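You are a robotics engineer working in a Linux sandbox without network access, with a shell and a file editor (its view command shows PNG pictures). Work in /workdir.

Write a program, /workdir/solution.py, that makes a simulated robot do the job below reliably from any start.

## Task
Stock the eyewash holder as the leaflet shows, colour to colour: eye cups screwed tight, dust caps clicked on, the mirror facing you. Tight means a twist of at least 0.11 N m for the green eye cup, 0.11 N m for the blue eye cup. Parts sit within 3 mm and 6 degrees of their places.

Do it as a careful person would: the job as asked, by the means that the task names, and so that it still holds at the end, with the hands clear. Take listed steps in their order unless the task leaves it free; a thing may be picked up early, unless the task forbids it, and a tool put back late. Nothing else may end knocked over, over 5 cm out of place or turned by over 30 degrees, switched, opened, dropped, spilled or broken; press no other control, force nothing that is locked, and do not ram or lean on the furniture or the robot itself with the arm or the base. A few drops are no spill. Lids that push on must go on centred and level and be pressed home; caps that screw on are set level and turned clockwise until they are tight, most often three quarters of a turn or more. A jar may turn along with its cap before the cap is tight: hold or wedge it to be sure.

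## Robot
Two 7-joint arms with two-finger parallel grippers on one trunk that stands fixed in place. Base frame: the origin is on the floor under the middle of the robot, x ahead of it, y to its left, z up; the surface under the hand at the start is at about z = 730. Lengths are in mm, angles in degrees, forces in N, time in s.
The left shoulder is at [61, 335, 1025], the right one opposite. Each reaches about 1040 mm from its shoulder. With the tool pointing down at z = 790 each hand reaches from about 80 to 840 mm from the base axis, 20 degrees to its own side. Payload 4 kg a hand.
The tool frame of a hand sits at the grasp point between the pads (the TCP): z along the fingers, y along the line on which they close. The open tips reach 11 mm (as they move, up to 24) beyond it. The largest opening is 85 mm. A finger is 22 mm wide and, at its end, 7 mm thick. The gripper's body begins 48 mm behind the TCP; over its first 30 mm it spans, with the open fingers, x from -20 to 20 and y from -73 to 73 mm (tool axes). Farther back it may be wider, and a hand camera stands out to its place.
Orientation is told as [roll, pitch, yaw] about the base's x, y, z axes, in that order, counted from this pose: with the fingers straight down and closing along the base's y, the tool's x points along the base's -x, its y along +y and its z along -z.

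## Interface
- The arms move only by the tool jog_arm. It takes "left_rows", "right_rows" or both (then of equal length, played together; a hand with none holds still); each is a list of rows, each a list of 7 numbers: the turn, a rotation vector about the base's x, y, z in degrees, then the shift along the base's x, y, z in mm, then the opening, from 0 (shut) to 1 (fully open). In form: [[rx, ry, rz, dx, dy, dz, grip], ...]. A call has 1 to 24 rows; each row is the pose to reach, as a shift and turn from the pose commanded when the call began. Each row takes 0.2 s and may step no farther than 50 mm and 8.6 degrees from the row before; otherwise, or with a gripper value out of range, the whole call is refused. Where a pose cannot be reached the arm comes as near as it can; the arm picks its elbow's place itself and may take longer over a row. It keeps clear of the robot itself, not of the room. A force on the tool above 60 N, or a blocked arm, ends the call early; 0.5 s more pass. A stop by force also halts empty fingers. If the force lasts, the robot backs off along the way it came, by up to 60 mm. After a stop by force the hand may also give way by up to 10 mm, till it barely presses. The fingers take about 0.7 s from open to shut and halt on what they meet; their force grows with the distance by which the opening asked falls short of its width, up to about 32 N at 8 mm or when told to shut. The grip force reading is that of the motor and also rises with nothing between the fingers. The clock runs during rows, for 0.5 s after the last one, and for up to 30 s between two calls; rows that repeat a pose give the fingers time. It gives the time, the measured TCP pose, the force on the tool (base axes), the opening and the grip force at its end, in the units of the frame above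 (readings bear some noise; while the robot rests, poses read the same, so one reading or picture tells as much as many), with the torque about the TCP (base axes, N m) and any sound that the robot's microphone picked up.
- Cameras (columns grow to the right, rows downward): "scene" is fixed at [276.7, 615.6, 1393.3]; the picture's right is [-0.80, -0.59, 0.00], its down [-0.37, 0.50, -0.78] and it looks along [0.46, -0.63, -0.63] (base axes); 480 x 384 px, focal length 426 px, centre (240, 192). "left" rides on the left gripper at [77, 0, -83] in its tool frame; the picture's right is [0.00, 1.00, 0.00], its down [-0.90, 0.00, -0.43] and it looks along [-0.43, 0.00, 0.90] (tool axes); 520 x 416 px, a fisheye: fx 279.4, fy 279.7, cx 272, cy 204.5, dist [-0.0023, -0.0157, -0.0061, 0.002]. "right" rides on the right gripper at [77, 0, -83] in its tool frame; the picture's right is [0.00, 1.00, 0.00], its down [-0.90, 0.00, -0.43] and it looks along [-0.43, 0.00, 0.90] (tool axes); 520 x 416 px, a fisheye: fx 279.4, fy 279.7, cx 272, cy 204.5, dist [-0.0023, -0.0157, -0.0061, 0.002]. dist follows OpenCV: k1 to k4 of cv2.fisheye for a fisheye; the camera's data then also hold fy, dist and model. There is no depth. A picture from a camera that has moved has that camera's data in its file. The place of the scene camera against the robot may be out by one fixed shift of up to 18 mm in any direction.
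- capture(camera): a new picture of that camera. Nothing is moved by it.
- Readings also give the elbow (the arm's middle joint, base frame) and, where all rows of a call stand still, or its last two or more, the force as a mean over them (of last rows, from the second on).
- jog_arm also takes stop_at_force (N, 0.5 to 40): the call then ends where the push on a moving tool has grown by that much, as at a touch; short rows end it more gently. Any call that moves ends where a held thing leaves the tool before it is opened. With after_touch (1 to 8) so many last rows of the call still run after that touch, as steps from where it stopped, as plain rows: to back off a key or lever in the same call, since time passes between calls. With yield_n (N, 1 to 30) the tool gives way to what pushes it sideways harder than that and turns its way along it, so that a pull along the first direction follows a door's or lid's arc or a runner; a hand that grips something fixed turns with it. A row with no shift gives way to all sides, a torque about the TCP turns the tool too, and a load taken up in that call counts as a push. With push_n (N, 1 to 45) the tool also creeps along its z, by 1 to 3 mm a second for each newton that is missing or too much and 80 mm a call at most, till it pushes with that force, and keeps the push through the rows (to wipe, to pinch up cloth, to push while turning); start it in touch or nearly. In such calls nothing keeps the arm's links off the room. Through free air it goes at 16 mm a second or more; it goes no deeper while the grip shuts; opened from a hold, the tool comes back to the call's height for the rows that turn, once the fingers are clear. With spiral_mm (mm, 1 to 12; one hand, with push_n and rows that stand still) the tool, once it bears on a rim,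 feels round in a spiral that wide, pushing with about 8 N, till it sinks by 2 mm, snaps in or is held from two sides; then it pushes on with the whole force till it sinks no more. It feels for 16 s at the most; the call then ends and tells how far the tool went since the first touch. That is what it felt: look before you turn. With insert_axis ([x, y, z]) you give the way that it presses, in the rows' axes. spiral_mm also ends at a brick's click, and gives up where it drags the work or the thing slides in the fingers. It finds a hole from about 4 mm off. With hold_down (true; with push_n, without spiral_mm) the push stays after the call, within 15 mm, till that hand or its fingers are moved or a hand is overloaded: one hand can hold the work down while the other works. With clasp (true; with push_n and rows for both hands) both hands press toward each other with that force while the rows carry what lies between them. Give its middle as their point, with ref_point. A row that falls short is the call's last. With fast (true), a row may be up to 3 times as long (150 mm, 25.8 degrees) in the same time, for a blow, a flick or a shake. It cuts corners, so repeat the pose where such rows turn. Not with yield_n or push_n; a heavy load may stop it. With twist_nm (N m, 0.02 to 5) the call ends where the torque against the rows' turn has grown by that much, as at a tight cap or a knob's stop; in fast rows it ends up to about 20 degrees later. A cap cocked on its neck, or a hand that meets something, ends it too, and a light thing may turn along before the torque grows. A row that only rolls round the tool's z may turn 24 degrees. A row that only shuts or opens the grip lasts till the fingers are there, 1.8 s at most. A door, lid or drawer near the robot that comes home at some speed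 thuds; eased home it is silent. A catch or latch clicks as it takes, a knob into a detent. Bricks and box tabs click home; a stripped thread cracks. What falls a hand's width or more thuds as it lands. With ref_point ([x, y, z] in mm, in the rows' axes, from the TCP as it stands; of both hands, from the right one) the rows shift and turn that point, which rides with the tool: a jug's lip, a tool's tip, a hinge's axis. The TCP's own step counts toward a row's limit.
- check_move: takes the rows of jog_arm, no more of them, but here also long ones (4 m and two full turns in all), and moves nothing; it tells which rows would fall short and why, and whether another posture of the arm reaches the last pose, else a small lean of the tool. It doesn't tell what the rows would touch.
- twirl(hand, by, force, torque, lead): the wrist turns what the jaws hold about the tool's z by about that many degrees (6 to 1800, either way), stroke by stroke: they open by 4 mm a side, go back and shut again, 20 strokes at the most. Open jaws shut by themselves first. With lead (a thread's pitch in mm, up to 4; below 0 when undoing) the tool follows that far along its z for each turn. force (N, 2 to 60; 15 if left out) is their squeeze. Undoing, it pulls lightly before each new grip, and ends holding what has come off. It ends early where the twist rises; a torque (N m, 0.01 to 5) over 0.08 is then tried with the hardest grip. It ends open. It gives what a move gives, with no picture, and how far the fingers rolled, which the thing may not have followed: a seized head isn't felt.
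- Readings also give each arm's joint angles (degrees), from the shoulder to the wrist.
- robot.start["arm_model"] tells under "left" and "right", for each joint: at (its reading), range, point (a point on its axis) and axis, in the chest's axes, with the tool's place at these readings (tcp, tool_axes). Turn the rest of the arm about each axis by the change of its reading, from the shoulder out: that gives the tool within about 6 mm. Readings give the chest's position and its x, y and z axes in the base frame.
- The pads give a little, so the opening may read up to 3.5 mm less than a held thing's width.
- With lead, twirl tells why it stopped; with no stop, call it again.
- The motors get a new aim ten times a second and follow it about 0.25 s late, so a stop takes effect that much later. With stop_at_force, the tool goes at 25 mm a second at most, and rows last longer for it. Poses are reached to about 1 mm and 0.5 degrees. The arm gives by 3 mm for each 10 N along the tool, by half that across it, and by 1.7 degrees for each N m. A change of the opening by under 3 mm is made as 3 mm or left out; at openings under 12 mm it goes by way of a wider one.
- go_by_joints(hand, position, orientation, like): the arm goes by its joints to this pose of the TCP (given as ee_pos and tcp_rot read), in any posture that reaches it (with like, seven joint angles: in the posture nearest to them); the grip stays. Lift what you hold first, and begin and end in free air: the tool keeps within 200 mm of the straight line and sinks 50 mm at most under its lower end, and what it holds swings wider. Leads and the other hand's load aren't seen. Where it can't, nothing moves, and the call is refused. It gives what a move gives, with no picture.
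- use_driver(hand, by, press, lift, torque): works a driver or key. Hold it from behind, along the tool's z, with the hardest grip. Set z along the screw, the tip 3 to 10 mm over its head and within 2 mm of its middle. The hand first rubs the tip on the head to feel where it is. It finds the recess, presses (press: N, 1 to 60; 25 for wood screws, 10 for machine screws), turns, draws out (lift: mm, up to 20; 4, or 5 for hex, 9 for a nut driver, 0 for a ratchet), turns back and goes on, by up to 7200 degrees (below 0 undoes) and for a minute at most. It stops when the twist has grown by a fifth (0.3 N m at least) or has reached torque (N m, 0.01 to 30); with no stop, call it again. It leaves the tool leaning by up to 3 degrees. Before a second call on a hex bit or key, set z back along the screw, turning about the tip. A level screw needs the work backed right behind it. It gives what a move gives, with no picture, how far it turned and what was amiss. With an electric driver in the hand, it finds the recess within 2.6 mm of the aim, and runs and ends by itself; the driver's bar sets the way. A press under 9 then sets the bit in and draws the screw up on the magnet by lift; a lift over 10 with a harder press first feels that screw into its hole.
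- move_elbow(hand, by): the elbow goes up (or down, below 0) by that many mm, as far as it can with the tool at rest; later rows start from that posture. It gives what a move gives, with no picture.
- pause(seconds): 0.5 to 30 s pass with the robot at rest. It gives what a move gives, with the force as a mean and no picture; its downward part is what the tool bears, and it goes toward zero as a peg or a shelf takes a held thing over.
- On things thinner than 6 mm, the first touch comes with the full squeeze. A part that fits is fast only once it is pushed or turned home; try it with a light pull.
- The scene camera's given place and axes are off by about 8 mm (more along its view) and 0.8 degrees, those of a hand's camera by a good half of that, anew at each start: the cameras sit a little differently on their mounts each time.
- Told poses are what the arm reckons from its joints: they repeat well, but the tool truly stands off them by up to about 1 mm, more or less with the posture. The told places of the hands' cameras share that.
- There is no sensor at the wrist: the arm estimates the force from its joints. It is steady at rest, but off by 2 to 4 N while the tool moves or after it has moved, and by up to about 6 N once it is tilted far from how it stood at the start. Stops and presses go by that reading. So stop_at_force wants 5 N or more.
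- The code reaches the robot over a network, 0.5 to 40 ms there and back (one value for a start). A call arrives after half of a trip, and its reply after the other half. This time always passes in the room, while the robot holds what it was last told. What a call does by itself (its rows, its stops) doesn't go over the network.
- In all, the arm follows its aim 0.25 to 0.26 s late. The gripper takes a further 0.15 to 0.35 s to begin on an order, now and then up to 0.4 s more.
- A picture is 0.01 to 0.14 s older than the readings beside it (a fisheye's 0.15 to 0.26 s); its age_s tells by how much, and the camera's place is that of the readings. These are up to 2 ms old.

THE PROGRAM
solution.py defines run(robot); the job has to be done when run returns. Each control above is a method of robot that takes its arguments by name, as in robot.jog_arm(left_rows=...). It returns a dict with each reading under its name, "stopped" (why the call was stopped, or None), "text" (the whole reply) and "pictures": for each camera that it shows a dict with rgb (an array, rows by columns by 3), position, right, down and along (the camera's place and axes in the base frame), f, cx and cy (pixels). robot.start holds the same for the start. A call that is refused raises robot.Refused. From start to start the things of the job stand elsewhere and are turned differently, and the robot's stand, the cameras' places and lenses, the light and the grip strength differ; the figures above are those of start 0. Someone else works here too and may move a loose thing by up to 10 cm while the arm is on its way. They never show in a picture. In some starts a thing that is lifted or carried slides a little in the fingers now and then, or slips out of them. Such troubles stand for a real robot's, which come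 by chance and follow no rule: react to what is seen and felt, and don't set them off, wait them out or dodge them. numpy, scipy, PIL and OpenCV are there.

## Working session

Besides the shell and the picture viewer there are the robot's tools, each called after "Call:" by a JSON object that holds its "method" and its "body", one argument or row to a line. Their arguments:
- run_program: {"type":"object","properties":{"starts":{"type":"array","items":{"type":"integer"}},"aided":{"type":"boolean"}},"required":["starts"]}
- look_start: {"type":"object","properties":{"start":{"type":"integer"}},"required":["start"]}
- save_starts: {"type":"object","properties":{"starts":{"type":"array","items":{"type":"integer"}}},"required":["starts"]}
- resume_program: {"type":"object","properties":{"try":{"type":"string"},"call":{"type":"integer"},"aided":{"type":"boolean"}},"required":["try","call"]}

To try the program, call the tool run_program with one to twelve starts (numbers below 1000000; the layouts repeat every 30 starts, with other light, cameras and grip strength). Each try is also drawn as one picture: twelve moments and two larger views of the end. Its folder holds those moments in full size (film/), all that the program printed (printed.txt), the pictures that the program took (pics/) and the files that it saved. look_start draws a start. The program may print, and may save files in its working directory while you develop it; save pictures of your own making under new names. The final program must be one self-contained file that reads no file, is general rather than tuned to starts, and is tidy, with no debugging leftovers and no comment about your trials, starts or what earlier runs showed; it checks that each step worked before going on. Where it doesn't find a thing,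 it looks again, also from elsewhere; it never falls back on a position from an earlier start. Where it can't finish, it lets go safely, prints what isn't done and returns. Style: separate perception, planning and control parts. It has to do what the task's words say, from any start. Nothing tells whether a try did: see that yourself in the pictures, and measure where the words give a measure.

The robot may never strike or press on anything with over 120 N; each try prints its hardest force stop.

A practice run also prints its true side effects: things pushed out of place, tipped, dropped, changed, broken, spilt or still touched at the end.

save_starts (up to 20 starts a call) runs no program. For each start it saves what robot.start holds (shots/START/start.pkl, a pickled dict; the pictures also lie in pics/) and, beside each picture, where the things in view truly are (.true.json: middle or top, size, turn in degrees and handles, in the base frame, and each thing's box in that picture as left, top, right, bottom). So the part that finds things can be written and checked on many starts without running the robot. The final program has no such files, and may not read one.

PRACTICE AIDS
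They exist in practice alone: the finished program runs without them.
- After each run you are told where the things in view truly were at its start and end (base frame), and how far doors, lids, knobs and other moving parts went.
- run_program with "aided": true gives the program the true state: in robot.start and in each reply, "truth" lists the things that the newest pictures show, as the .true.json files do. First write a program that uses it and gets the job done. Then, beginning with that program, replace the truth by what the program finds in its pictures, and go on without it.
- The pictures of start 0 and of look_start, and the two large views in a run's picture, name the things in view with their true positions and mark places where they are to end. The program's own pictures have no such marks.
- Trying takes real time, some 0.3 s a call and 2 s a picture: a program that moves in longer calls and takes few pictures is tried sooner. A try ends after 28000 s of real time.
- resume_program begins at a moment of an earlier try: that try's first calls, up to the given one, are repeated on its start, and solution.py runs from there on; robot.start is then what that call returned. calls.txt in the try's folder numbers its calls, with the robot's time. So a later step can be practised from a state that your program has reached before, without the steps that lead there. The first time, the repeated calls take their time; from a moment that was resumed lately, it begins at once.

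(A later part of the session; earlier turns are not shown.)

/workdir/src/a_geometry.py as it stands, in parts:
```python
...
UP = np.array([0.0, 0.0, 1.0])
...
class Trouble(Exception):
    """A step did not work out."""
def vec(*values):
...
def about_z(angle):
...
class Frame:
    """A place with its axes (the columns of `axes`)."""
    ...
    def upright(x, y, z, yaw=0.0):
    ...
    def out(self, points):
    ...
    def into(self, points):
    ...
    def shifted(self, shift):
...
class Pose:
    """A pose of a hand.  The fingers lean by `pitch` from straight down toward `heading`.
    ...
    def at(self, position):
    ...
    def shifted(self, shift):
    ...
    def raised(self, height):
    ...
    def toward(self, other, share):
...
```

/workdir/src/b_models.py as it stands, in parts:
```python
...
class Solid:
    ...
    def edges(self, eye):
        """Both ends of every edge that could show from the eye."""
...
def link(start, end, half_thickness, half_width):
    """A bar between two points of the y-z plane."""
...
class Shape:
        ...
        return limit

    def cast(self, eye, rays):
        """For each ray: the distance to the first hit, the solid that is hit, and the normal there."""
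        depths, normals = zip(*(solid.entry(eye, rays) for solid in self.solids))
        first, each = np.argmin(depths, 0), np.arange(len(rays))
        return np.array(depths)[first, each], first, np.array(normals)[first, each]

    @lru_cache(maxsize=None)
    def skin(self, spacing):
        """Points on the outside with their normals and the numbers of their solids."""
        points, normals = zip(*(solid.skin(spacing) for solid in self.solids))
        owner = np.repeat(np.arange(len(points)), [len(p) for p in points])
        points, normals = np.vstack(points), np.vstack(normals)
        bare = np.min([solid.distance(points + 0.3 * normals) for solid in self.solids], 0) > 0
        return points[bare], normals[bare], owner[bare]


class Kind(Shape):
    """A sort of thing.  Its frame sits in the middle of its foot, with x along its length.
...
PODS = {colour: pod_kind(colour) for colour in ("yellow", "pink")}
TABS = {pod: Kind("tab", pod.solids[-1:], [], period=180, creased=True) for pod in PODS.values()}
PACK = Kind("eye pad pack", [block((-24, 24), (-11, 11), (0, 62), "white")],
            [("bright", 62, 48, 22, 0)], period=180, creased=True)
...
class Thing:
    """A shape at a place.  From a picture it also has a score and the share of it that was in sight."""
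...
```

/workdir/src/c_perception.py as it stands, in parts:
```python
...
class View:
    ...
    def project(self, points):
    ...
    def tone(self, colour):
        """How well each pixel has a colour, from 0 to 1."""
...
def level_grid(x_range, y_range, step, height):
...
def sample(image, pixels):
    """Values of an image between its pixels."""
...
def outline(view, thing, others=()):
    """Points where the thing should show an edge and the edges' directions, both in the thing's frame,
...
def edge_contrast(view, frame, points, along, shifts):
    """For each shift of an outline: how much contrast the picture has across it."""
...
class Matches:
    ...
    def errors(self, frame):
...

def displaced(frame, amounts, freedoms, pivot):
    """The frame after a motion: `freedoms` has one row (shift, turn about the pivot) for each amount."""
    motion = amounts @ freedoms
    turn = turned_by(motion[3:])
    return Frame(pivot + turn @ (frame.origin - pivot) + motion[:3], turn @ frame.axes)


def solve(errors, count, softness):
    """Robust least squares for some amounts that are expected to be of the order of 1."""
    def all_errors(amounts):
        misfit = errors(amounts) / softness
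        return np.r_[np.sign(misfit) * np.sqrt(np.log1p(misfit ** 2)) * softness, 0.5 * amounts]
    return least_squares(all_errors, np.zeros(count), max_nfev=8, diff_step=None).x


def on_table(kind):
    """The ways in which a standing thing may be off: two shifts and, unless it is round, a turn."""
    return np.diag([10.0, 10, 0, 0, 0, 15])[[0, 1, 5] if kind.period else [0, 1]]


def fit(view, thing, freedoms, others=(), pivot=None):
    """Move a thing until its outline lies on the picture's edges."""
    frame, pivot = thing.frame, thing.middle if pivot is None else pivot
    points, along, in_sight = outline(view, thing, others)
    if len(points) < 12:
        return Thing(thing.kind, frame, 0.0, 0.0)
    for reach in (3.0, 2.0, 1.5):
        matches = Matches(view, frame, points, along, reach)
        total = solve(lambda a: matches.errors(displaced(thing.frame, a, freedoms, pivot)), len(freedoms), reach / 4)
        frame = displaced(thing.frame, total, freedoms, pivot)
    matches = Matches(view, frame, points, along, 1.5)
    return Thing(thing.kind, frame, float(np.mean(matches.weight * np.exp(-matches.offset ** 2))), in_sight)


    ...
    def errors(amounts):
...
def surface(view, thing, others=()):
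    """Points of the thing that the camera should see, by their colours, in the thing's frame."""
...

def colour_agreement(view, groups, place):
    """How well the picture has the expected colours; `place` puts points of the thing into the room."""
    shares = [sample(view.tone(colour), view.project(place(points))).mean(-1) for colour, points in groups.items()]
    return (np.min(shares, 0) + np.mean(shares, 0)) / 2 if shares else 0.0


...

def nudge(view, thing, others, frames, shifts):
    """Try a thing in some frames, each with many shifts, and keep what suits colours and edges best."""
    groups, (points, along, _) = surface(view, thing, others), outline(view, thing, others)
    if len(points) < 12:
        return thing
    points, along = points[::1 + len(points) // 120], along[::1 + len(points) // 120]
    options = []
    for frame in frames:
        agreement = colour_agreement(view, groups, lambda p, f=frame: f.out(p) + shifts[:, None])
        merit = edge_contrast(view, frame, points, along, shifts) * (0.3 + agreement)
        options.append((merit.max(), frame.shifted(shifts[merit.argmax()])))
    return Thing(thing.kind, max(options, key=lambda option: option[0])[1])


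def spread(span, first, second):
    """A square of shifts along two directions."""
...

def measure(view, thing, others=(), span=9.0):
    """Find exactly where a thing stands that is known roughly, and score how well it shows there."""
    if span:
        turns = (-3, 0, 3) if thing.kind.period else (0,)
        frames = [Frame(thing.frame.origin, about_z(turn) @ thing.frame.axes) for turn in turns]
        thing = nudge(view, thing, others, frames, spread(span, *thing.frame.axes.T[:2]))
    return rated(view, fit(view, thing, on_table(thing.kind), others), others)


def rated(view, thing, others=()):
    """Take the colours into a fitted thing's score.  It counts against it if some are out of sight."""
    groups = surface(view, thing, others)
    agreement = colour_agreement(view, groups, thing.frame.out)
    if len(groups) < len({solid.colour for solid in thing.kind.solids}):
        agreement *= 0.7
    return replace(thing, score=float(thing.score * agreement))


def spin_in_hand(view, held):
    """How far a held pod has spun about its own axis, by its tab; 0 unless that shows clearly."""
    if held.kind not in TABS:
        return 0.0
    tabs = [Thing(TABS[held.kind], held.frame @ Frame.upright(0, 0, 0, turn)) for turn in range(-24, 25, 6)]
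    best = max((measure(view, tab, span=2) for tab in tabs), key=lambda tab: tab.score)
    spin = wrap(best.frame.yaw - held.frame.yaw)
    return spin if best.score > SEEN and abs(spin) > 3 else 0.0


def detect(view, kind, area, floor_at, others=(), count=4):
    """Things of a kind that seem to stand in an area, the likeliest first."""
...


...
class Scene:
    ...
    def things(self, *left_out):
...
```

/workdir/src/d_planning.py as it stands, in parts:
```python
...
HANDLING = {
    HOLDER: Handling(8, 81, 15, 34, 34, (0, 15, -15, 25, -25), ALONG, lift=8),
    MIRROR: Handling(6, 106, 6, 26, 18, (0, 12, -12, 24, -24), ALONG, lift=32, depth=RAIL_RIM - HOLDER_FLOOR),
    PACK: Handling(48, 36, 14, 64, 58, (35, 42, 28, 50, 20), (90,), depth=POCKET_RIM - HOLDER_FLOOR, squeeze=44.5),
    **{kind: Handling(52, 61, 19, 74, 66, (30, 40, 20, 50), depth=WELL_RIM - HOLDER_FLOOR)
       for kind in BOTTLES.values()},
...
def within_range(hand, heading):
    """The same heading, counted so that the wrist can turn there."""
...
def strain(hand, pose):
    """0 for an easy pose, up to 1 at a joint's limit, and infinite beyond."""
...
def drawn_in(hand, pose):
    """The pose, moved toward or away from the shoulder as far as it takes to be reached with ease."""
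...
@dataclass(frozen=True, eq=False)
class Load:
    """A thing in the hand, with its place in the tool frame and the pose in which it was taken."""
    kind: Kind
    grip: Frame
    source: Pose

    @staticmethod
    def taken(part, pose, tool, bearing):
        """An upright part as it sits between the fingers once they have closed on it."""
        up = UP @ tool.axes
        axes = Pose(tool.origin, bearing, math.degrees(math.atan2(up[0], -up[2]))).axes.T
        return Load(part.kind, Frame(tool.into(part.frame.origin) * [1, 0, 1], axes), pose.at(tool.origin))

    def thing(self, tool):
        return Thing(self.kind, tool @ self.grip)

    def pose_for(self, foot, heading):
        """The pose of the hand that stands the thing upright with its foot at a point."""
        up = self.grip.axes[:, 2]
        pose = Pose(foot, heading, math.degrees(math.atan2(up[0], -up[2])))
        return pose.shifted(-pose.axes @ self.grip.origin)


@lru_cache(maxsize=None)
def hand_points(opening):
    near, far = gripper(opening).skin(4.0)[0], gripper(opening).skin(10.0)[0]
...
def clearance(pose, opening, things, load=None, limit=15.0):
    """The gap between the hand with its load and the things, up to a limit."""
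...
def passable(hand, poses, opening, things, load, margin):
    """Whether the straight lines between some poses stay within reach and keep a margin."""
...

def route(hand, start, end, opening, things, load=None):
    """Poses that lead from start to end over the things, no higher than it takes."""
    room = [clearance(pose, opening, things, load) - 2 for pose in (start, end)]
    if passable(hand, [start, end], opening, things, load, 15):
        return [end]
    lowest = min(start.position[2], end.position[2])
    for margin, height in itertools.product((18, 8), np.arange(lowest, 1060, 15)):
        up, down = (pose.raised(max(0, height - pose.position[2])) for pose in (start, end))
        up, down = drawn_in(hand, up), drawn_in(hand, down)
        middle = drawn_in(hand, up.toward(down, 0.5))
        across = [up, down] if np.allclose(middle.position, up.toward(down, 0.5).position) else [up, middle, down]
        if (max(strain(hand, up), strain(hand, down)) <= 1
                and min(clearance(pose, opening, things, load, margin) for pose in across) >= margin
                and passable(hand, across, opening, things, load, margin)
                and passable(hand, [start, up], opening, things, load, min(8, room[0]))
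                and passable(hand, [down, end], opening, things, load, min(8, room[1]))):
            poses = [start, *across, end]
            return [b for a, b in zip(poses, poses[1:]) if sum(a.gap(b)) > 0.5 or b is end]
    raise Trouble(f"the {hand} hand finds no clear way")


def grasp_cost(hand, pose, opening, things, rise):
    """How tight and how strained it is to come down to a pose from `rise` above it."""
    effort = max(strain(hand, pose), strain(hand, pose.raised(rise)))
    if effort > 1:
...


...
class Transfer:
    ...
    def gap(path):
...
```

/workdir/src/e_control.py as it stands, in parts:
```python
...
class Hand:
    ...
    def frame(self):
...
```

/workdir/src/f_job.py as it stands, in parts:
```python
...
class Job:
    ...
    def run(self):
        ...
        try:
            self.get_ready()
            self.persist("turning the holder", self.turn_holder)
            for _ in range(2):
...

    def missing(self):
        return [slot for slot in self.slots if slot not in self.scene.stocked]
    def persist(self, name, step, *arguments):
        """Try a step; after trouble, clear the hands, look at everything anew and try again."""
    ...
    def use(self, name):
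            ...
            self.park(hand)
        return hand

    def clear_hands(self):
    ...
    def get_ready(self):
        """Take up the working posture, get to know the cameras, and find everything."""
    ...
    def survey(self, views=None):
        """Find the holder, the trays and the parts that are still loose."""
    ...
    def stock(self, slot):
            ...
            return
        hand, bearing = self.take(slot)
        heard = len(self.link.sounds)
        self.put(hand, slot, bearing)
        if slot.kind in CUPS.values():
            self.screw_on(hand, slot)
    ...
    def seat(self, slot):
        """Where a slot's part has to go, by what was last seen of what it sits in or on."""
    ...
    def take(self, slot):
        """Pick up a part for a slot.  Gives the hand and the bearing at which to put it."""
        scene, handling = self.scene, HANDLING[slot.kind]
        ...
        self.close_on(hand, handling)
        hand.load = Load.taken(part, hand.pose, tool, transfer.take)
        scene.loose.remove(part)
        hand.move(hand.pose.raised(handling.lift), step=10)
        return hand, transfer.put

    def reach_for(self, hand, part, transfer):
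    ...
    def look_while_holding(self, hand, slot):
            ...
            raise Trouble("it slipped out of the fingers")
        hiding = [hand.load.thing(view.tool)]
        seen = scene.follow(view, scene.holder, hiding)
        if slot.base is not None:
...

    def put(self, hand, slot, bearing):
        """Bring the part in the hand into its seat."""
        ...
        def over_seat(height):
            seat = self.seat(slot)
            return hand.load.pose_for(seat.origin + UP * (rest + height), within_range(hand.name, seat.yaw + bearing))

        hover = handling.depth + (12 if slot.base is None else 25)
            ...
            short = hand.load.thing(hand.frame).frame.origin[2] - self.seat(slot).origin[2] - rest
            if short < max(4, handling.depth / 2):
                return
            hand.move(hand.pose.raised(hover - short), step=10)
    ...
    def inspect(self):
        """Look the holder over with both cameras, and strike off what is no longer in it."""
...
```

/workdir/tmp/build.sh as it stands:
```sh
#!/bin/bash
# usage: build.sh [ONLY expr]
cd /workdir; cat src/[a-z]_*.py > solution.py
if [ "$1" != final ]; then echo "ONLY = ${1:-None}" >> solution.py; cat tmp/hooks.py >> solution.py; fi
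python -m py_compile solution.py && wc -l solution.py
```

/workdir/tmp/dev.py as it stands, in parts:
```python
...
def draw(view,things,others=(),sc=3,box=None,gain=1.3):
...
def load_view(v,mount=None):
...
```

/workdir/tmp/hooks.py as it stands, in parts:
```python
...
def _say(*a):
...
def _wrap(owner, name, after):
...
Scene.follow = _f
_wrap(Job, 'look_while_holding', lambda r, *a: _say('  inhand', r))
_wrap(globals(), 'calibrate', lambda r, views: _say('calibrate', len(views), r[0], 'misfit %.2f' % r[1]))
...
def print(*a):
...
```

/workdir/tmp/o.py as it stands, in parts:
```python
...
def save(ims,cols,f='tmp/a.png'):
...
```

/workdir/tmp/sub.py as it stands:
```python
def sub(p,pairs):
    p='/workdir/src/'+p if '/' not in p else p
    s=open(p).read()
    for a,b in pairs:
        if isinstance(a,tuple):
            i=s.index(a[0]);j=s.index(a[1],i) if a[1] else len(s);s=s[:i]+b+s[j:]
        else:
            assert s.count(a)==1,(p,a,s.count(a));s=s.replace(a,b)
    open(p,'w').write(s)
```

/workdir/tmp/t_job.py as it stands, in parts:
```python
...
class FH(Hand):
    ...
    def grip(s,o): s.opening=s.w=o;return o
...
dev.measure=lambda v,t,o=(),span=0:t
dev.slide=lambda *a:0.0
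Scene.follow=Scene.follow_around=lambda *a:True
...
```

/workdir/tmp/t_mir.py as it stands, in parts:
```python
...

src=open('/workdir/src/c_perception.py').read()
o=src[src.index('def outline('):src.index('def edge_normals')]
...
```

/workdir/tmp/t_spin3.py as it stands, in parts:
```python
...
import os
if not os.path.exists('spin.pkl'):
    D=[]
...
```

```bash
cd /workdir/tmp; export OMP_NUM_THREADS=1; cat > t_spin4.py <<'E'
from dev import *
D=pickle.load(open('spin.pkl','rb'));ims=[]
for run,i,v,true in D[3::11][:24]:
    view,_,held=load_view(v);t=Thing(TABS[held.kind],held.frame@Frame.upright(0,0,0,true));c=view.project(t.middle)
    im=draw(view,[t],sc=3,box=(c[0]-32,c[1]-40,64,70),gain=1.1);cv2.putText(im,f'{run[-7:]} {i}',(3,12),0,.4,(0,255,255));ims.append(im)
while len(ims)%6: ims.append(ims[0]*0)
Image.fromarray(np.clip(np.vstack([np.hstack(ims[k:k+6]) for k in range(0,len(ims),6)]),0,255).astype('uint8')).save('a.png')
E
python t_spin4.py
```

```text
(no output)
```

View /workdir/tmp/a.png

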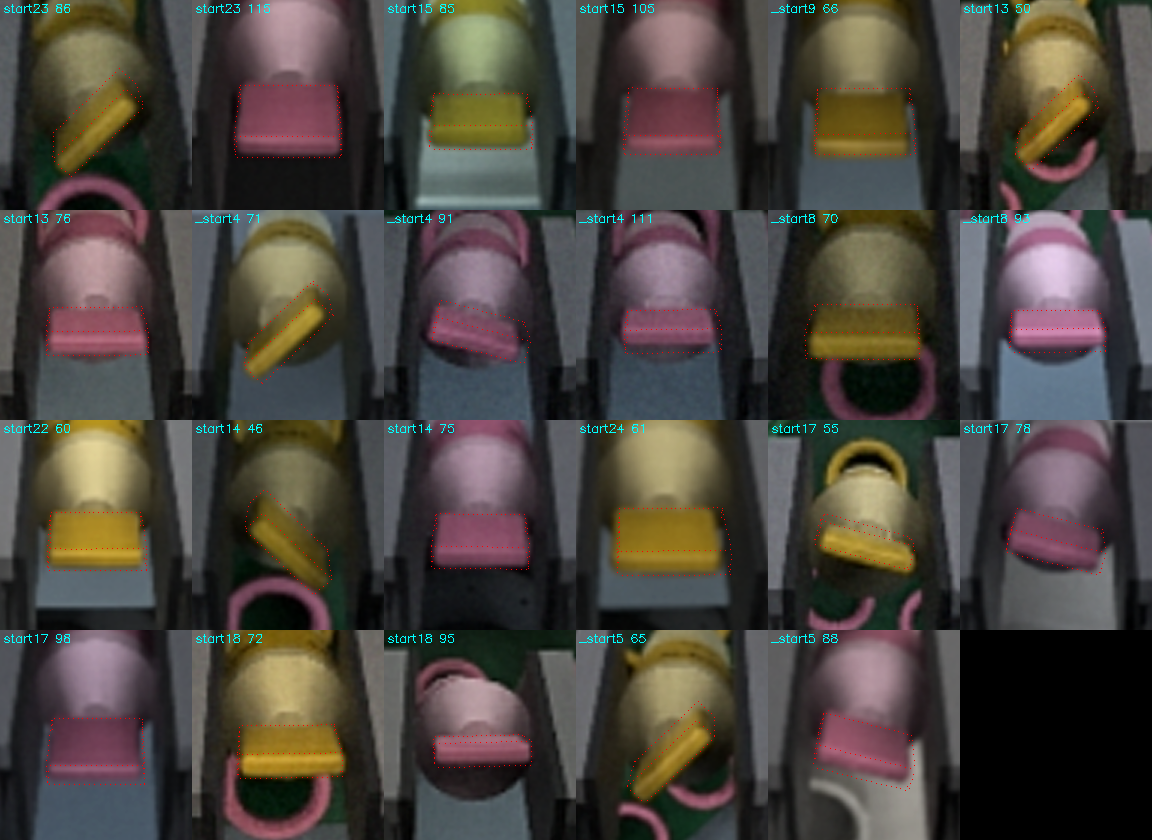

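```bash
cd /workdir/tmp; export OMP_NUM_THREADS=1; cat > t_spin3.py <<'E'
from dev import *
D=pickle.load(open('spin.pkl','rb'))
def S(view,pod,mode,L,W):
    patch=level_grid((-L,L+.1),(-W,W+.1),0.25,pod.kind.height);turns=np.arange(-24,25)
    rgb=view.rgb/view.camera.grey.astype(np.float32)
    im=rgb if mode==0 else rgb-rgb.mean(2,keepdims=True) if mode==1 else rgb.max(2)-rgb.min(2)
    def sharp(t):
        s=sample(im,view.project((pod.frame@Frame.upright(0,0,0,t)).out(patch))).mean(0);return (np.diff(s,axis=0)**2).sum()
    return max(turns,key=sharp)
R=[];opts=[(m,L,W) for m in (0,1,2) for L,W in ((4,3),(5,3),(5,4.5))]
for run,i,v,true in D:
    view,_,held=load_view(v);R.append(np.array([S(view,held,*o) for o in opts])-true)
R=np.array(R)
for o,r in zip(opts,R.T): print(o,'rms %.1f mean %.1f p95 %.1f max %.1f'%(r.std(),r.mean(),np.percentile(abs(r),95),abs(r).max()),(abs(r)>4).sum())
E
python t_spin3.py
```

```text
(0, 4, 3) rms 3.7 mean -0.0 p95 6.5 max 24.3 24
(0, 5, 3) rms 3.2 mean -0.0 p95 5.8 max 24.1 19
(0, 5, 4.5) rms 3.5 mean -0.1 p95 4.6 max 24.1 16
(1, 4, 3) rms 0.9 mean 0.0 p95 1.7 max 3.6 0
(1, 5, 3) rms 0.8 mean 0.0 p95 1.5 max 2.6 0
(1, 5, 4.5) rms 0.8 mean -0.1 p95 1.5 max 3.2 0
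(2, 4, 3) rms 1.1 mean 0.2 p95 2.1 max 5.6 3
(2, 5, 3) rms 1.0 mean 0.2 p95 1.9 max 4.6 2
(2, 5, 4.5) rms 0.9 mean 0.0 p95 1.7 max 3.6 0
```

```bash
cd /workdir; export OMP_NUM_THREADS=1; python - <<'E'
import sys;sys.path.insert(0,'tmp')
from sub import sub
sub('b_models.py',[('''TABS = {pod: Kind("tab", pod.solids[-1:], [], period=180, creased=True) for pod in PODS.values()}
''','')])
sub('c_perception.py',[(('def spin_in_hand','def detect(view, kind'),'''def tab_turn(view, pod):
    """How far a pod is turned against its frame: its tab looks sharpest when smeared along its length."""
    colours = view.rgb / view.camera.grey.astype(np.float32)
    colours -= colours.mean(2, keepdims=True)
    patch = level_grid((-5, 5.1), (-4.5, 4.6), 0.25, pod.kind.height)

    def sharpness(turn):
        profile = sample(colours, view.project(pod.frame.out(patch @ about_z(turn).T))).mean(0)
        return np.sum(np.diff(profile, axis=0) ** 2)

    return max(range(-24, 25), key=sharpness)


'''),
('''def fit(view, thing, freedoms, others=(), pivot=None):
    """Move a thing until its outline lies on the picture's edges."""
    frame, pivot = thing.frame, thing.middle if pivot is None else pivot
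''','''def fit(view, thing, others=()):
    """Move a thing until its outline lies on the picture's edges."""
    frame, count = thing.frame, 3 if thing.kind.period else 2
'''),
('''        total = solve(lambda a: matches.errors(displaced(thing.frame, a, freedoms, pivot)), len(freedoms), reach / 4)
        frame = displaced(thing.frame, total, freedoms, pivot)
''','''        amounts = solve(lambda a: matches.errors(displaced(thing.frame, *a)), count, reach / 4)
        frame = displaced(thing.frame, *amounts)
'''),
(('def displaced(','def solve('),'''def displaced(frame, x, y, turn=0.0):
    """A frame that is shifted and turned on the table, by amounts of the order of 1."""
    return Frame(frame.origin + 10 * vec(x, y, 0), about_z(15 * turn) @ frame.axes)


'''),
(('def on_table(','def fit('),''),
('max_nfev=8, diff_step=None','max_nfev=8'),
(('def nudge(','def measure('),'''def nudge(view, thing, others, span):
    """Try a thing at many places within a span, and keep what suits colours and edges best."""
    groups, (points, along, _) = surface(view, thing, others), outline(view, thing, others)
    if len(points) < 12:
        return thing
    points, along = points[::1 + len(points) // 120], along[::1 + len(points) // 120]
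    shifts = level_grid((-6, 7), (-6, 7), 1.0, 0.0).reshape(-1, 3) @ thing.frame.axes.T * span / 6
    options = []
    for turn in (-3, 0, 3) if thing.kind.period else (0,):
        frame = thing.frame @ Frame.upright(0, 0, 0, turn)
        agreement = colour_agreement(view, groups, frame.out, shifts)
        merit = edge_contrast(view, frame, points, along, shifts) * (0.3 + agreement)
        options.append((merit.max(), frame.shifted(shifts[merit.argmax()])))
    return Thing(thing.kind, max(options, key=lambda option: option[0])[1])


'''.replace('frame.out, shifts','frame, shifts')),
('''    if span:
        turns = (-3, 0, 3) if thing.kind.period else (0,)
        frames = [Frame(thing.frame.origin, about_z(turn) @ thing.frame.axes) for turn in turns]
        thing = nudge(view, thing, others, frames, spread(span, *thing.frame.axes.T[:2]))
    return rated(view, fit(view, thing, on_table(thing.kind), others), others)
''','''    if span:
        thing = nudge(view, thing, others, span)
    return rated(view, fit(view, thing, others), others)
'''),
(('def colour_agreement(','@lru_cache(maxsize=None)\ndef key_patterns'),'''def colour_agreement(view, groups, frame, shifts):
    """For each shift of a thing's surface: how well the picture has the expected colours."""
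    shares = [sample(view.tone(colour), view.project(frame.out(points) + shifts[:, None])).mean(-1)
              for colour, points in groups.items()]
    return (np.min(shares, 0) + np.mean(shares, 0)) / 2 if shares else np.zeros(len(shifts))


'''),
('colour_agreement(view, groups, thing.frame.out)','colour_agreement(view, groups, thing.frame, np.zeros((1, 3)))[0]'),
])
sub('d_planning.py',[(('class Load:','    def thing(self, tool)'),'''class Load:
    """A thing in the hand: its place in the tool frame, the hand's bearing to it, and where it was taken."""
    kind: Kind
    grip: Frame
    bearing: float
    source: Pose

    @staticmethod
    def taken(part, pose, tool, bearing):
        """An upright part as it sits between the fingers once they have closed on it."""
        up = UP @ tool.axes
        axes = Pose(tool.origin, bearing, math.degrees(math.atan2(up[0], -up[2]))).axes.T
        return Load(part.kind, Frame(tool.into(part.frame.origin) * [1, 0, 1], axes), bearing, pose.at(tool.origin))

    def slid(self, drop=0.0, spin=0.0):
        return replace(self, grip=self.grip @ Frame.upright(0, 0, -drop, spin), bearing=self.bearing - spin)

'''),
('''        return pose.shifted(-pose.axes @ self.grip.origin)
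''','''        return pose.shifted(-pose.axes @ self.grip.origin)

    def pose_in(self, hand, seat):
        return self.pose_for(seat.origin, within_range(hand, seat.yaw + self.bearing))
'''),
('''    """Poses that lead from start to end over the things, no higher than it takes."""
    room = [clearance(pose, opening, things, load) - 2 for pose in (start, end)]
    if passable(hand, [start, end], opening, things, load, 15):
''','''    """Poses that lead from start to end over the things, with room for a load to slide down on the way."""
    room = [clearance(pose, opening, things, load) - 2 for pose in (start, end)]
    sagging = load and load.slid(drop=15)
    if passable(hand, [start, end], opening, things, sagging, 15):
'''),
('''min(clearance(pose, opening, things, load, margin) for pose in across) >= margin
                and passable(hand, across, opening, things, load, margin)''','''min(clearance(pose, opening, things, sagging, margin) for pose in across) >= margin
                and passable(hand, across, opening, things, sagging, margin)'''),
('''    sagging = load and load.slid(drop=15)
    if passable(hand, [start, end], opening, things, sagging, 15):
''','''    aside = np.linalg.norm((end.position - start.position)[:2]) > 20
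    sagging = load and load.slid(drop=15 * aside)
    if passable(hand, [start, end], opening, things, sagging, 15):
'''),
])
sub('f_job.py',[
(('        try:\n            self.get_ready()','    def missing(self)'),'''        try:
            self.work()
        except Exception as error:  # whatever it was, the hands have to be cleared
            print(f"Cannot go on: {error}.")
        self.clear_hands()
        return [slot.name for slot in self.missing()]

    def work(self):
        self.get_ready()
        self.persist("turning the holder", self.turn_holder)
        for _ in range(2):
            for slot in self.missing():
                if slot.base is None or slot.base in self.scene.stocked:
                    self.persist(slot.name, self.stock, slot)
            self.inspect()
            if not self.missing():
                return
            self.survey()

'''),
('''        hand, bearing = self.take(slot)
        heard = len(self.link.sounds)
        self.put(hand, slot, bearing)
''','''        hand = self.take(slot)
        heard = len(self.link.sounds)
        self.put(hand, slot)
'''),
('"""Pick up a part for a slot.  Gives the hand and the bearing at which to put it."""','"""Pick up a part for a slot, and give the hand that holds it."""'),
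('Load.taken(part, hand.pose, tool, transfer.take)','Load.taken(part, hand.pose, tool, transfer.put)'),
('        return hand, transfer.put\n','        return hand\n'),
('''        hiding = [hand.load.thing(view.tool)]
''','''        if slot.kind in PODS.values():
            self.allow_for_spin(hand, slot, tab_turn(view, hand.load.thing(view.tool)))
        hiding = [hand.load.thing(view.tool)]
'''),
('''    def put(self, hand, slot, bearing):''','''    def allow_for_spin(self, hand, slot, spin):
        """A pod that has spun in the fingers is put in with the hand turned back, if there is room for that."""
        load, handling = hand.load.slid(spin=spin), HANDLING[slot.kind]
        pose = load.pose_in(hand.name, self.seat(slot))
        if abs(spin) > 3 and grasp_cost(hand.name, pose, handling.release, self.scene.things(), 45) < 16:
            hand.load = load

    def put(self, hand, slot):'''),
('''            seat = self.seat(slot)
            return hand.load.pose_for(seat.origin + UP * (rest + height), within_range(hand.name, seat.yaw + bearing))
''','''            return hand.load.pose_in(hand.name, self.seat(slot)).raised(rest + height)
'''),
('''            if short < max(4, handling.depth / 2):
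''','''            if short < max(4, handling.depth - 6):  # any less than on the rim: it has slid down in the fingers
'''),
])
sub('tmp/t_job.py',[("dev.slide=lambda *a:0.0","dev.tab_turn=lambda *a:0.0")])
sub('tmp/hooks.py',[("_wrap(Job, 'look_while_holding'","_wrap(globals(), 'tab_turn', lambda r, *a: abs(r) > 2 and _say('  spin', r))\n_wrap(Job, 'look_while_holding'")])
E
grep -n "spread\|on_table" src/* tmp/hooks.py; tmp/build.sh; cat tmp/t_sur.py | head -30;  (timeout 560 python tmp/t_job.py 0 > tmp/o0.txt 2>&1 & timeout 560 python tmp/t_job.py 1 > tmp/o1.txt 2>&1; wait); cat tmp/o0.txt tmp/o1.txt | grep -v "\[\] \[\] \[\]" | cut -c1-330; cat tmp/o0.txt tmp/o1.txt | wc -l
```

```text
1998 solution.py
from t_det import *
t0=time.time()
for f in FILES[int(sys.argv[1])::2]:
    d=pickle.load(open(f,'rb'));T=full_truth(d);vs=[]
    for h in 'lr':
        if (f,h) not in M: continue
        cam=Camera(M[f,h]);v=[mkview(d[h+'_'+k],cam) for k in('s0','s1','s2')];cam.grey=grey_from_table(v);vs+=v
    if len(vs)<6: continue
    t1=time.time();S=Scene();ok=[S.find_holder(vs),S.find_trays(vs),S.find_parts(vs,Counter(s.kind for s in leaflet()))]
    E=[(r,min([r.apart(t) for t in T if t.kind is r.kind],default=999)) for r in S.things()]
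    print(f[-20:-9],ok,'%.1fs'%(time.time()-t1),'min %.2f'%min(r.score for r,e in E),[(r.kind.name,round(r.score,2),round(e)) for r,e in E if e>7 or r.score<.3],len(S.loose))
8 10s ['mirror: the left hand finds no clear way.'] ['mirror'] [('mirror', array([611., 328.]), -91)]
12 10s ['mirror: the left hand finds no clear way.'] ['mirror'] [('mirror', array([616., 248.]), -99)]
20 10s ['mirror: the left hand finds no clear way.'] ['mirror'] [('mirror', array([609., 232.]), -90)]
3 10s ['mirror: the left hand finds no clear way.'] ['mirror'] [('mirror', array([617., 300.]), -89)]
7 10s ['mirror: the left hand finds no clear way.'] ['mirror'] [('mirror', array([609., 269.]), -99)]
11 10s ['mirror: the left hand finds no clear way.'] ['mirror'] [('mirror', array([629., 380.]), -82)]
15 10s ['mirror: the left hand finds no clear way.'] ['mirror'] [('mirror', array([624., 394.]), -95)]
17 10s ['mirror: the left hand finds no clear way.'] ['mirror'] [('mirror', array([668., 352.]), -90)]
25 10s ['mirror: the left hand finds no clear way.'] ['mirror'] [('mirror', array([614., 260.]), -95)]
27 10s ['mirror: the left hand finds no clear way.'] ['mirror'] [('mirror', array([613., 330.]), -83)]
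29 11s ['mirror: the left hand finds no clear way.'] ['mirror'] [('mirror', array([681., 304.]), -89)]
30
```

```bash
cd /workdir; export OMP_NUM_THREADS=1; python - <<'E'
import sys;sys.path.insert(0,'tmp')
from sub import sub
sub('d_planning.py',[(('def route(','def grasp_cost('),'''def route(hand, start, end, opening, things, load=None):
    """Poses that lead from start to end over the things, if possible with room for a load to slide down."""
    room = [min(8, clearance(pose, opening, things, load) - 2) for pose in (start, end)]
    allowances = [(load, 18), (load, 8)]
    if load and np.linalg.norm((end.position - start.position)[:2]) > 20:
        allowances.insert(0, (load.slid(drop=15), 18))
    if passable(hand, [start, end], opening, things, allowances[0][0], 15):
        return [end]
    heights = np.arange(min(start.position[2], end.position[2]), 1060, 15)
    for (carried, margin), height in itertools.product(allowances, heights):
        up, down = (drawn_in(hand, pose.raised(max(0, height - pose.position[2]))) for pose in (start, end))
        middle = drawn_in(hand, up.toward(down, 0.5))
        across = [up, down] if np.allclose(middle.position, up.toward(down, 0.5).position) else [up, middle, down]
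        if (max(strain(hand, up), strain(hand, down)) <= 1
                and min(clearance(pose, opening, things, carried, margin) for pose in across) >= margin
                and passable(hand, across, opening, things, carried, margin)
                and passable(hand, [start, up], opening, things, load, room[0])
                and passable(hand, [down, end], opening, things, load, room[1])):
            poses = [start, *across, end]
            return [b for a, b in zip(poses, poses[1:]) if sum(a.gap(b)) > 0.5 or b is end]
    raise Trouble(f"the {hand} hand finds no clear way")


''')])
E
tmp/build.sh;  (timeout 560 python tmp/t_job.py 0 > tmp/o0.txt 2>&1 & timeout 560 python tmp/t_job.py 1 > tmp/o1.txt 2>&1; wait); cat tmp/o0.txt tmp/o1.txt | grep -v "\[\] \[\] \[\]" | cut -c1-330; cat tmp/o0.txt tmp/o1.txt | wc -l; cd tmp; timeout 200 python t_sur.py 0 | head -8
```

```text
1998 solution.py
30Traceback (most recent call last):
  File "/workdir/tmp/t_sur.py", line 1, in <module>
    from t_det import *
  File "/workdir/tmp/t_det.py", line 3, in <module>
    M=pickle.load(open('tmp/mounts.pkl','rb'))
                  ~~~~^^^^^^^^^^^^^^^^^^^^^^^
FileNotFoundError: [Errno 2] No such file or directory: 'tmp/mounts.pkl'
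```

```bash
cd /workdir; export OMP_NUM_THREADS=1; timeout 300 python tmp/t_sur.py 0 | head -8
```

```text
/018_start0 [True, True, True] 8.7s min 0.44 [] 17
/018_start7 [True, True, True] 8.9s min 0.34 [] 17
019_start10 [True, True, True] 8.0s min 0.39 [] 17
019_start12 [True, True, True] 8.3s min 0.38 [] 17
/019_start2 [True, True, True] 9.1s min 0.34 [] 17
019_start21 [True, True, False] 8.1s min 0.39 [] 16
/019_start3 [True, True, True] 8.2s min 0.43 [] 17
/019_start6 [True, True, True] 8.7s min 0.45 [] 17
```

Call:
{"method": "run_program", "body": {
  "starts": [13,23,24,22,26,27,29],
  "aided": true
}}

```text
start 13: the program ran to its end; ended at 895 s after 570 calls; force stops 0; side effects: none; picture: runs/028_start13/film.png
truly, at the start (base frame, mm): eyewash holder middle [633.0, -43.0, 786.0], turned -10.0 degrees; green eyewash bottle middle [752.0, 154.0, 795.0], turned 82.0 degrees; pink pod middle [496.0, 224.0, 775.0], turned -95.0 degrees; pink pod middle [500.0, 274.0, 775.0], turned -95.0 degrees; pink pod middle [546.0, 220.0, 775.0], turned -95.0 degrees; pink pod middle [550.0, 270.0, 775.0], turned -95.0 degrees; eye pad pack middle [606.0, 243.0, 765.0], turned -95.0 degrees; blue eyewash bottle middle [768.0, -252.0, 795.0], turned 162.0 degrees; yellow pod middle [497.0, -440.0, 775.0], turned -76.0 degrees; yellow pod middle [509.0, -489.0, 775.0], turned -76.0 degrees; yellow pod middle [545.0, -428.0, 775.0], turned -76.0 degrees; yellow pod middle [557.0, -476.0, 775.0], turned -76.0 degrees; eye pad pack middle [608.0, -441.0, 765.0], turned -76.0 degrees; mirror middle [663.0, 243.0, 793.0], turned -95.0 degrees; green eye cup middle [572.0, 147.0, 755.0], turned -95.0 degrees; green dust cap middle [499.0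, 157.0, 743.0], turned -95.0 degrees
truly, at the end (base frame, mm): eyewash holder middle [584.0, -80.0, 786.0], turned -90.0 degrees; green eyewash bottle middle [599.0, 32.0, 803.0], turned 64.0 degrees; pink pod middle [537.0, -27.0, 779.0], turned -89.0 degrees; pink pod middle [538.0, -98.0, 779.0], turned -90.0 degrees; pink pod middle [537.0, -135.0, 779.0], turned -89.0 degrees; pink pod middle [537.0, -63.0, 779.0], turned -89.0 degrees; eye pad pack middle [538.0, 32.0, 769.0], turned -90.0 degrees; blue eyewash bottle middle [600.0, -193.0, 803.0], turned 119.0 degrees; yellow pod middle [578.0, -134.0, 779.0], turned -93.0 degrees; yellow pod middle [578.0, -27.0, 779.0], turned -90.0 degrees; yellow pod middle [577.0, -63.0, 779.0], turned -90.0 degrees; yellow pod middle [577.0, -98.0, 779.0], turned -89.0 degrees; eye pad pack middle [538.0, -193.0, 769.0], turned -90.0 degrees; mirror middle [628.0, -80.0, 797.0], turned -90.0 degrees; green eye cup middle [599.0, 32.0, 875.0], turned -91.0 degrees; green dust cap middle [599.0, 32.0, 896.0], turned -44.0 degrees
The holder is stocked.
time 895.1 cpu 42

start 23: the program ran to its end; ended at 894 s after 575 calls; force stops 0; side effects: none; picture: runs/028_start23/film.png
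truly, at the start (base frame, mm): eyewash holder middle [661.0, 57.0, 786.0], turned 164.0 degrees; green eyewash bottle middle [904.0, 318.0, 795.0], turned -154.0 degrees; pink pod middle [546.0, 348.0, 775.0], turned -93.0 degrees; pink pod middle [549.0, 398.0, 775.0], turned -93.0 degrees; pink pod middle [596.0, 346.0, 775.0], turned -93.0 degrees; pink pod middle [599.0, 395.0, 775.0], turned -93.0 degrees; eye pad pack middle [655.0, 370.0, 765.0], turned -93.0 degrees; blue eyewash bottle middle [820.0, -116.0, 795.0], turned -72.0 degrees; yellow pod middle [556.0, -307.0, 775.0], turned -88.0 degrees; yellow pod middle [558.0, -357.0, 775.0], turned -88.0 degrees; yellow pod middle [606.0, -306.0, 775.0], turned -88.0 degrees; yellow pod middle [608.0, -356.0, 775.0], turned -88.0 degrees; eye pad pack middle [665.0, -332.0, 765.0], turned -88.0 degrees; mirror middle [712.0, 372.0, 793.0], turned -93.0 degrees; green eye cup middle [624.0, 274.0, 755.0], turned -93.0 degrees; green dust cap middle [550.0, 282.0, 743.0], turned -93.0 degrees
truly, at the end (base frame, mm): eyewash holder middle [582.0, 7.0, 786.0], turned -90.0 degrees; green eyewash bottle middle [598.0, 119.0, 803.0], turned -143.0 degrees; pink pod middle [535.0, -47.0, 779.0], turned -89.0 degrees; pink pod middle [536.0, -11.0, 779.0], turned -90.0 degrees; pink pod middle [535.0, 61.0, 779.0], turned -87.0 degrees; pink pod middle [535.0, 25.0, 779.0], turned -90.0 degrees; eye pad pack middle [536.0, 120.0, 769.0], turned -90.0 degrees; blue eyewash bottle middle [598.0, -105.0, 803.0], turned -84.0 degrees; yellow pod middle [575.0, -47.0, 779.0], turned -91.0 degrees; yellow pod middle [575.0, -11.0, 779.0], turned -89.0 degrees; yellow pod middle [575.0, 25.0, 779.0], turned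 -89.0 degrees; yellow pod middle [575.0, 61.0, 779.0], turned -92.0 degrees; eye pad pack middle [535.0, -104.0, 769.0], turned -90.0 degrees; mirror middle [626.0, 7.0, 797.0], turned -90.0 degrees; green eye cup middle [598.0, 119.0, 875.0], turned -91.0 degrees; green dust cap middle [598.0, 119.0, 896.0], turned -40.0 degrees
The holder is stocked.
time 894.1 cpu 42

start 24: the program ran to its end; ended at 920 s after 597 calls; force stops 0; side effects: none; picture: runs/028_start24/film.png
truly, at the start (base frame, mm): eyewash holder middle [673.0, -86.0, 786.0], turned 7.0 degrees; green eyewash bottle middle [889.0, 206.0, 795.0], turned 18.0 degrees; pink pod middle [561.0, 274.0, 775.0], turned -92.0 degrees; pink pod middle [563.0, 324.0, 775.0], turned -92.0 degrees; pink pod middle [611.0, 272.0, 775.0], turned -92.0 degrees; pink pod middle [613.0, 322.0, 775.0], turned -92.0 degrees; eye pad pack middle [670.0, 298.0, 765.0], turned -92.0 degrees; blue eyewash bottle middle [777.0, -238.0, 795.0], turned 151.0 degrees; yellow pod middle [581.0, -387.0, 775.0], turned -73.0 degrees; yellow pod middle [596.0, -435.0, 775.0], turned -73.0 degrees; yellow pod middle [629.0, -372.0, 775.0], turned -73.0 degrees; yellow pod middle [644.0, -420.0, 775.0], turned -73.0 degrees; eye pad pack middle [693.0, -383.0, 765.0], turned -73.0 degrees; mirror middle [726.0, 301.0, 793.0], turned -92.0 degrees; green eye cup middle [640.0, 201.0, 755.0], turned -92.0 degrees; green dust cap middle [566.0, 208.0, 743.0], turned -92.0 degrees
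truly, at the end (base frame, mm): eyewash holder middle [582.0, -21.0, 786.0], turned -90.0 degrees; green eyewash bottle middle [597.0, 91.0, 803.0], turned 34.0 degrees; pink pod middle [536.0, 33.0, 779.0], turned -89.0 degrees; pink pod middle [536.0, -40.0, 779.0], turned -90.0 degrees; pink pod middle [537.0, -75.0, 779.0], turned -89.0 degrees; pink pod middle [536.0, -3.0, 779.0], turned -90.0 degrees; eye pad pack middle [535.0, 91.0, 769.0], turned -89.0 degrees; blue eyewash bottle middle [600.0, -133.0, 803.0], turned 150.0 degrees; yellow pod middle [577.0, -75.0, 779.0], turned -89.0 degrees; yellow pod middle [576.0, 33.0, 779.0], turned -91.0 degrees; yellow pod middle [576.0, -3.0, 779.0], turned -90.0 degrees; yellow pod middle [576.0, -39.0, 779.0], turned -90.0 degrees; eye pad pack middle [537.0, -133.0, 769.0], turned -90.0 degrees; mirror middle [626.0, -21.0, 797.0], turned -90.0 degrees; green eye cup middle [597.0, 91.0, 875.0], turned -73.0 degrees; green dust cap middle [597.0, 91.0, 896.0], turned -149.0 degrees
The holder is stocked.
time 920.2 cpu 43

start 22: the program ran to its end; ended at 934 s after 610 calls; force stops 0; side effects: none; picture: runs/028_start22/film.png
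truly, at the start (base frame, mm): eyewash holder middle [682.0, -46.0, 786.0], turned 32.0 degrees; green eyewash bottle middle [827.0, 276.0, 795.0], turned -36.0 degrees; pink pod middle [551.0, 267.0, 775.0], turned -92.0 degrees; pink pod middle [552.0, 317.0, 775.0], turned -92.0 degrees; pink pod middle [601.0, 265.0, 775.0], turned -92.0 degrees; pink pod middle [602.0, 315.0, 775.0], turned -92.0 degrees; eye pad pack middle [660.0, 292.0, 765.0], turned -92.0 degrees; blue eyewash bottle middle [737.0, -392.0, 799.0], turned -78.0 degrees; yellow pod middle [572.0, -364.0, 775.0], turned -91.0 degrees; yellow pod middle [571.0, -414.0, 775.0], turned -91.0 degrees; yellow pod middle [622.0, -364.0, 775.0], turned -91.0 degrees; yellow pod middle [621.0, -414.0, 775.0], turned -91.0 degrees; eye pad pack middle [679.0, -393.0, 765.0], turned -91.0 degrees; mirror middle [716.0, 295.0, 793.0], turned -92.0 degrees; green eye cup middle [631.0, 194.0, 755.0], turned -92.0 degrees; green dust cap middle [557.0, 200.0, 743.0], turned -92.0 degrees
truly, at the end (base frame, mm): eyewash holder middle [581.0, -23.0, 786.0], turned -90.0 degrees; green eyewash bottle middle [598.0, 89.0, 803.0], turned -9.0 degrees; pink pod middle [536.0, 31.0, 779.0], turned -90.0 degrees; pink pod middle [536.0, -41.0, 779.0], turned -89.0 degrees; pink pod middle [535.0, -77.0, 779.0], turned -90.0 degrees; pink pod middle [535.0, -5.0, 779.0], turned -89.0 degrees; eye pad pack middle [535.0, 88.0, 769.0], turned -90.0 degrees; blue eyewash bottle middle [597.0, -135.0, 803.0], turned -62.0 degrees; yellow pod middle [575.0, -77.0, 779.0], turned -91.0 degrees; yellow pod middle [576.0, 31.0, 779.0], turned -90.0 degrees; yellow pod middle [576.0, -5.0, 779.0], turned -87.0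 degrees; yellow pod middle [575.0, -41.0, 779.0], turned -90.0 degrees; eye pad pack middle [534.0, -134.0, 769.0], turned -90.0 degrees; mirror middle [626.0, -23.0, 797.0], turned -90.0 degrees; green eye cup middle [598.0, 89.0, 875.0], turned -27.0 degrees; green dust cap middle [598.0, 89.0, 896.0], turned -150.0 degrees
green bottle: it slipped out of the fingers.
The holder is stocked.
time 933.7 cpu 46

start 26: the program ran to its end; ended at 894 s after 591 calls; force stops 0; side effects: none; picture: runs/028_start26/film.png
truly, at the start (base frame, mm): eyewash holder middle [667.0, -14.0, 786.0], turned -2.0 degrees; green eyewash bottle middle [804.0, 319.0, 795.0], turned 61.0 degrees; pink pod middle [543.0, 312.0, 775.0], turned -92.0 degrees; pink pod middle [545.0, 362.0, 775.0], turned -92.0 degrees; pink pod middle [593.0, 310.0, 775.0], turned -92.0 degrees; pink pod middle [595.0, 360.0, 775.0], turned -92.0 degrees; eye pad pack middle [652.0, 336.0, 765.0], turned -92.0 degrees; blue eyewash bottle middle [791.0, -143.0, 795.0], turned 112.0 degrees; yellow pod middle [539.0, -313.0, 775.0], turned -97.0 degrees; yellow pod middle [533.0, -362.0, 775.0], turned -97.0 degrees; yellow pod middle [589.0, -319.0, 775.0], turned -97.0 degrees; yellow pod middle [583.0, -368.0, 775.0], turned -97.0 degrees; eye pad pack middle [643.0, -354.0, 765.0], turned -97.0 degrees; mirror middle [709.0, 339.0, 793.0], turned -92.0 degrees; green eye cup middle [622.0, 239.0, 755.0], turned -92.0 degrees; green dust cap middle [548.0, 246.0, 743.0], turned -92.0 degrees
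truly, at the end (base frame, mm): eyewash holder middle [582.0, -3.0, 786.0], turned -90.0 degrees; green eyewash bottle middle [599.0, 109.0, 803.0], turned 104.0 degrees; pink pod middle [536.0, 51.0, 779.0], turned -90.0 degrees; pink pod middle [536.0, -21.0, 779.0], turned -90.0 degrees; pink pod middle [536.0, -57.0, 779.0], turned -87.0 degrees; pink pod middle [536.0, 15.0, 779.0], turned -90.0 degrees; eye pad pack middle [536.0, 109.0, 769.0], turned -90.0 degrees; blue eyewash bottle middle [599.0, -115.0, 803.0], turned 98.0 degrees; yellow pod middle [577.0, -57.0, 779.0], turned -90.0 degrees; yellow pod middle [576.0, -21.0, 779.0], turned -90.0 degrees; yellow pod middle [576.0, 15.0, 779.0], turned -90.0 degrees; yellow pod middle [576.0, 51.0, 779.0], turned -90.0 degrees; eye pad pack middle [536.0, -115.0, 769.0], turned -90.0 degrees; mirror middle [626.0, -2.0, 797.0], turned -90.0 degrees; green eye cup middle [599.0, 109.0, 875.0], turned -91.0 degrees; green dust cap middle [599.0, 109.0, 896.0], turned -45.0 degrees
The holder is stocked.
time 893.8 cpu 42

start 27: the program ran to its end; ended at 924 s after 610 calls; force stops 0; side effects: none; picture: runs/028_start27/film.png
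truly, at the start (base frame, mm): eyewash holder middle [561.0, 0.0, 786.0], turned 3.0 degrees; green eyewash bottle middle [772.0, 318.0, 795.0], turned 97.0 degrees; pink pod middle [454.0, 277.0, 775.0], turned -83.0 degrees; pink pod middle [448.0, 326.0, 775.0], turned -83.0 degrees; pink pod middle [504.0, 283.0, 775.0], turned -83.0 degrees; pink pod middle [497.0, 333.0, 775.0], turned -83.0 degrees; eye pad pack middle [558.0, 318.0, 765.0], turned -83.0 degrees; blue eyewash bottle middle [706.0, -242.0, 795.0], turned -123.0 degrees; yellow pod middle [427.0, -333.0, 775.0], turned -84.0 degrees; yellow pod middle [432.0, -383.0, 775.0], turned -84.0 degrees; yellow pod middle [476.0, -328.0, 775.0], turned -84.0 degrees; yellow pod middle [482.0, -377.0, 775.0], turned -84.0 degrees; eye pad pack middle [537.0, -349.0, 765.0], turned -84.0 degrees; mirror middle [613.0, 330.0, 793.0], turned -83.0 degrees; green eye cup middle [545.0, 218.0, 755.0], turned -83.0 degrees; green dust cap middle [471.0, 212.0, 743.0], turned -83.0 degrees
truly, at the end (base frame, mm): eyewash holder middle [581.0, -11.0, 786.0], turned -90.0 degrees; green eyewash bottle middle [596.0, 102.0, 803.0], turned 144.0 degrees; pink pod middle [535.0, -65.0, 779.0], turned -89.0 degrees; pink pod middle [535.0, -29.0, 779.0], turned -89.0 degrees; pink pod middle [534.0, 43.0, 779.0], turned -89.0 degrees; pink pod middle [535.0, 7.0, 779.0], turned -89.0 degrees; eye pad pack middle [534.0, 101.0, 769.0], turned -90.0 degrees; blue eyewash bottle middle [597.0, -123.0, 803.0], turned -107.0 degrees; yellow pod middle [575.0, -29.0, 779.0], turned -89.0 degrees; yellow pod middle [574.0, 43.0, 779.0], turned -89.0 degrees; yellow pod middle [575.0, -65.0, 779.0], turned -90.0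 degrees; yellow pod middle [575.0, 7.0, 779.0], turned -90.0 degrees; eye pad pack middle [536.0, -123.0, 769.0], turned -90.0 degrees; mirror middle [625.0, -10.0, 797.0], turned -90.0 degrees; green eye cup middle [596.0, 102.0, 875.0], turned -57.0 degrees; green dust cap middle [596.0, 102.0, 896.0], turned -39.0 degrees
The holder is stocked.
time 924.2 cpu 42

start 29: the program ran to its end; ended at 923 s after 602 calls; force stops 0; side effects: none; picture: runs/028_start29/film.png
truly, at the start (base frame, mm): eyewash holder middle [605.0, -77.0, 786.0], turned -6.0 degrees; green eyewash bottle middle [776.0, 89.0, 795.0], turned 69.0 degrees; pink pod middle [517.0, 269.0, 775.0], turned -89.0 degrees; pink pod middle [516.0, 319.0, 775.0], turned -89.0 degrees; pink pod middle [567.0, 270.0, 775.0], turned -89.0 degrees; pink pod middle [566.0, 320.0, 775.0], turned -89.0 degrees; eye pad pack middle [625.0, 298.0, 765.0], turned -89.0 degrees; blue eyewash bottle middle [714.0, -364.0, 799.0], turned 54.0 degrees; yellow pod middle [533.0, -417.0, 775.0], turned -97.0 degrees; yellow pod middle [527.0, -467.0, 775.0], turned -97.0 degrees; yellow pod middle [582.0, -423.0, 775.0], turned -97.0 degrees; yellow pod middle [576.0, -473.0, 775.0], turned -97.0 degrees; eye pad pack middle [636.0, -458.0, 765.0], turned -97.0 degrees; mirror middle [681.0, 304.0, 793.0], turned -89.0 degrees; green eye cup middle [599.0, 200.0, 755.0], turned -89.0 degrees; green dust cap middle [525.0, 203.0, 743.0], turned -89.0 degrees
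truly, at the end (base frame, mm): eyewash holder middle [582.0, -38.0, 786.0], turned -90.0 degrees; green eyewash bottle middle [599.0, 74.0, 803.0], turned 83.0 degrees; pink pod middle [536.0, 16.0, 779.0], turned -90.0 degrees; pink pod middle [536.0, -19.0, 779.0], turned -90.0 degrees; pink pod middle [536.0, -91.0, 779.0], turned -89.0 degrees; pink pod middle [536.0, -56.0, 779.0], turned -90.0 degrees; eye pad pack middle [536.0, 73.0, 769.0], turned -90.0 degrees; blue eyewash bottle middle [598.0, -150.0, 803.0], turned 17.0 degrees; yellow pod middle [576.0, -91.0, 779.0], turned -91.0 degrees; yellow pod middle [576.0, 16.0, 779.0], turned -90.0 degrees; yellow pod middle [576.0, -20.0, 779.0], turned -90.0 degrees; yellow pod middle [576.0, -56.0, 779.0], turned -90.0 degrees; eye pad pack middle [535.0, -150.0, 769.0], turned -90.0 degrees; mirror middle [626.0, -37.0, 797.0], turned -90.0 degrees; green eye cup middle [599.0, 74.0, 875.0], turned -90.0 degrees; green dust cap middle [599.0, 74.0, 896.0], turned -45.0 degrees
blue bottle: it slipped out of the fingers.
The holder is stocked.
time 923.1 cpu 46
```

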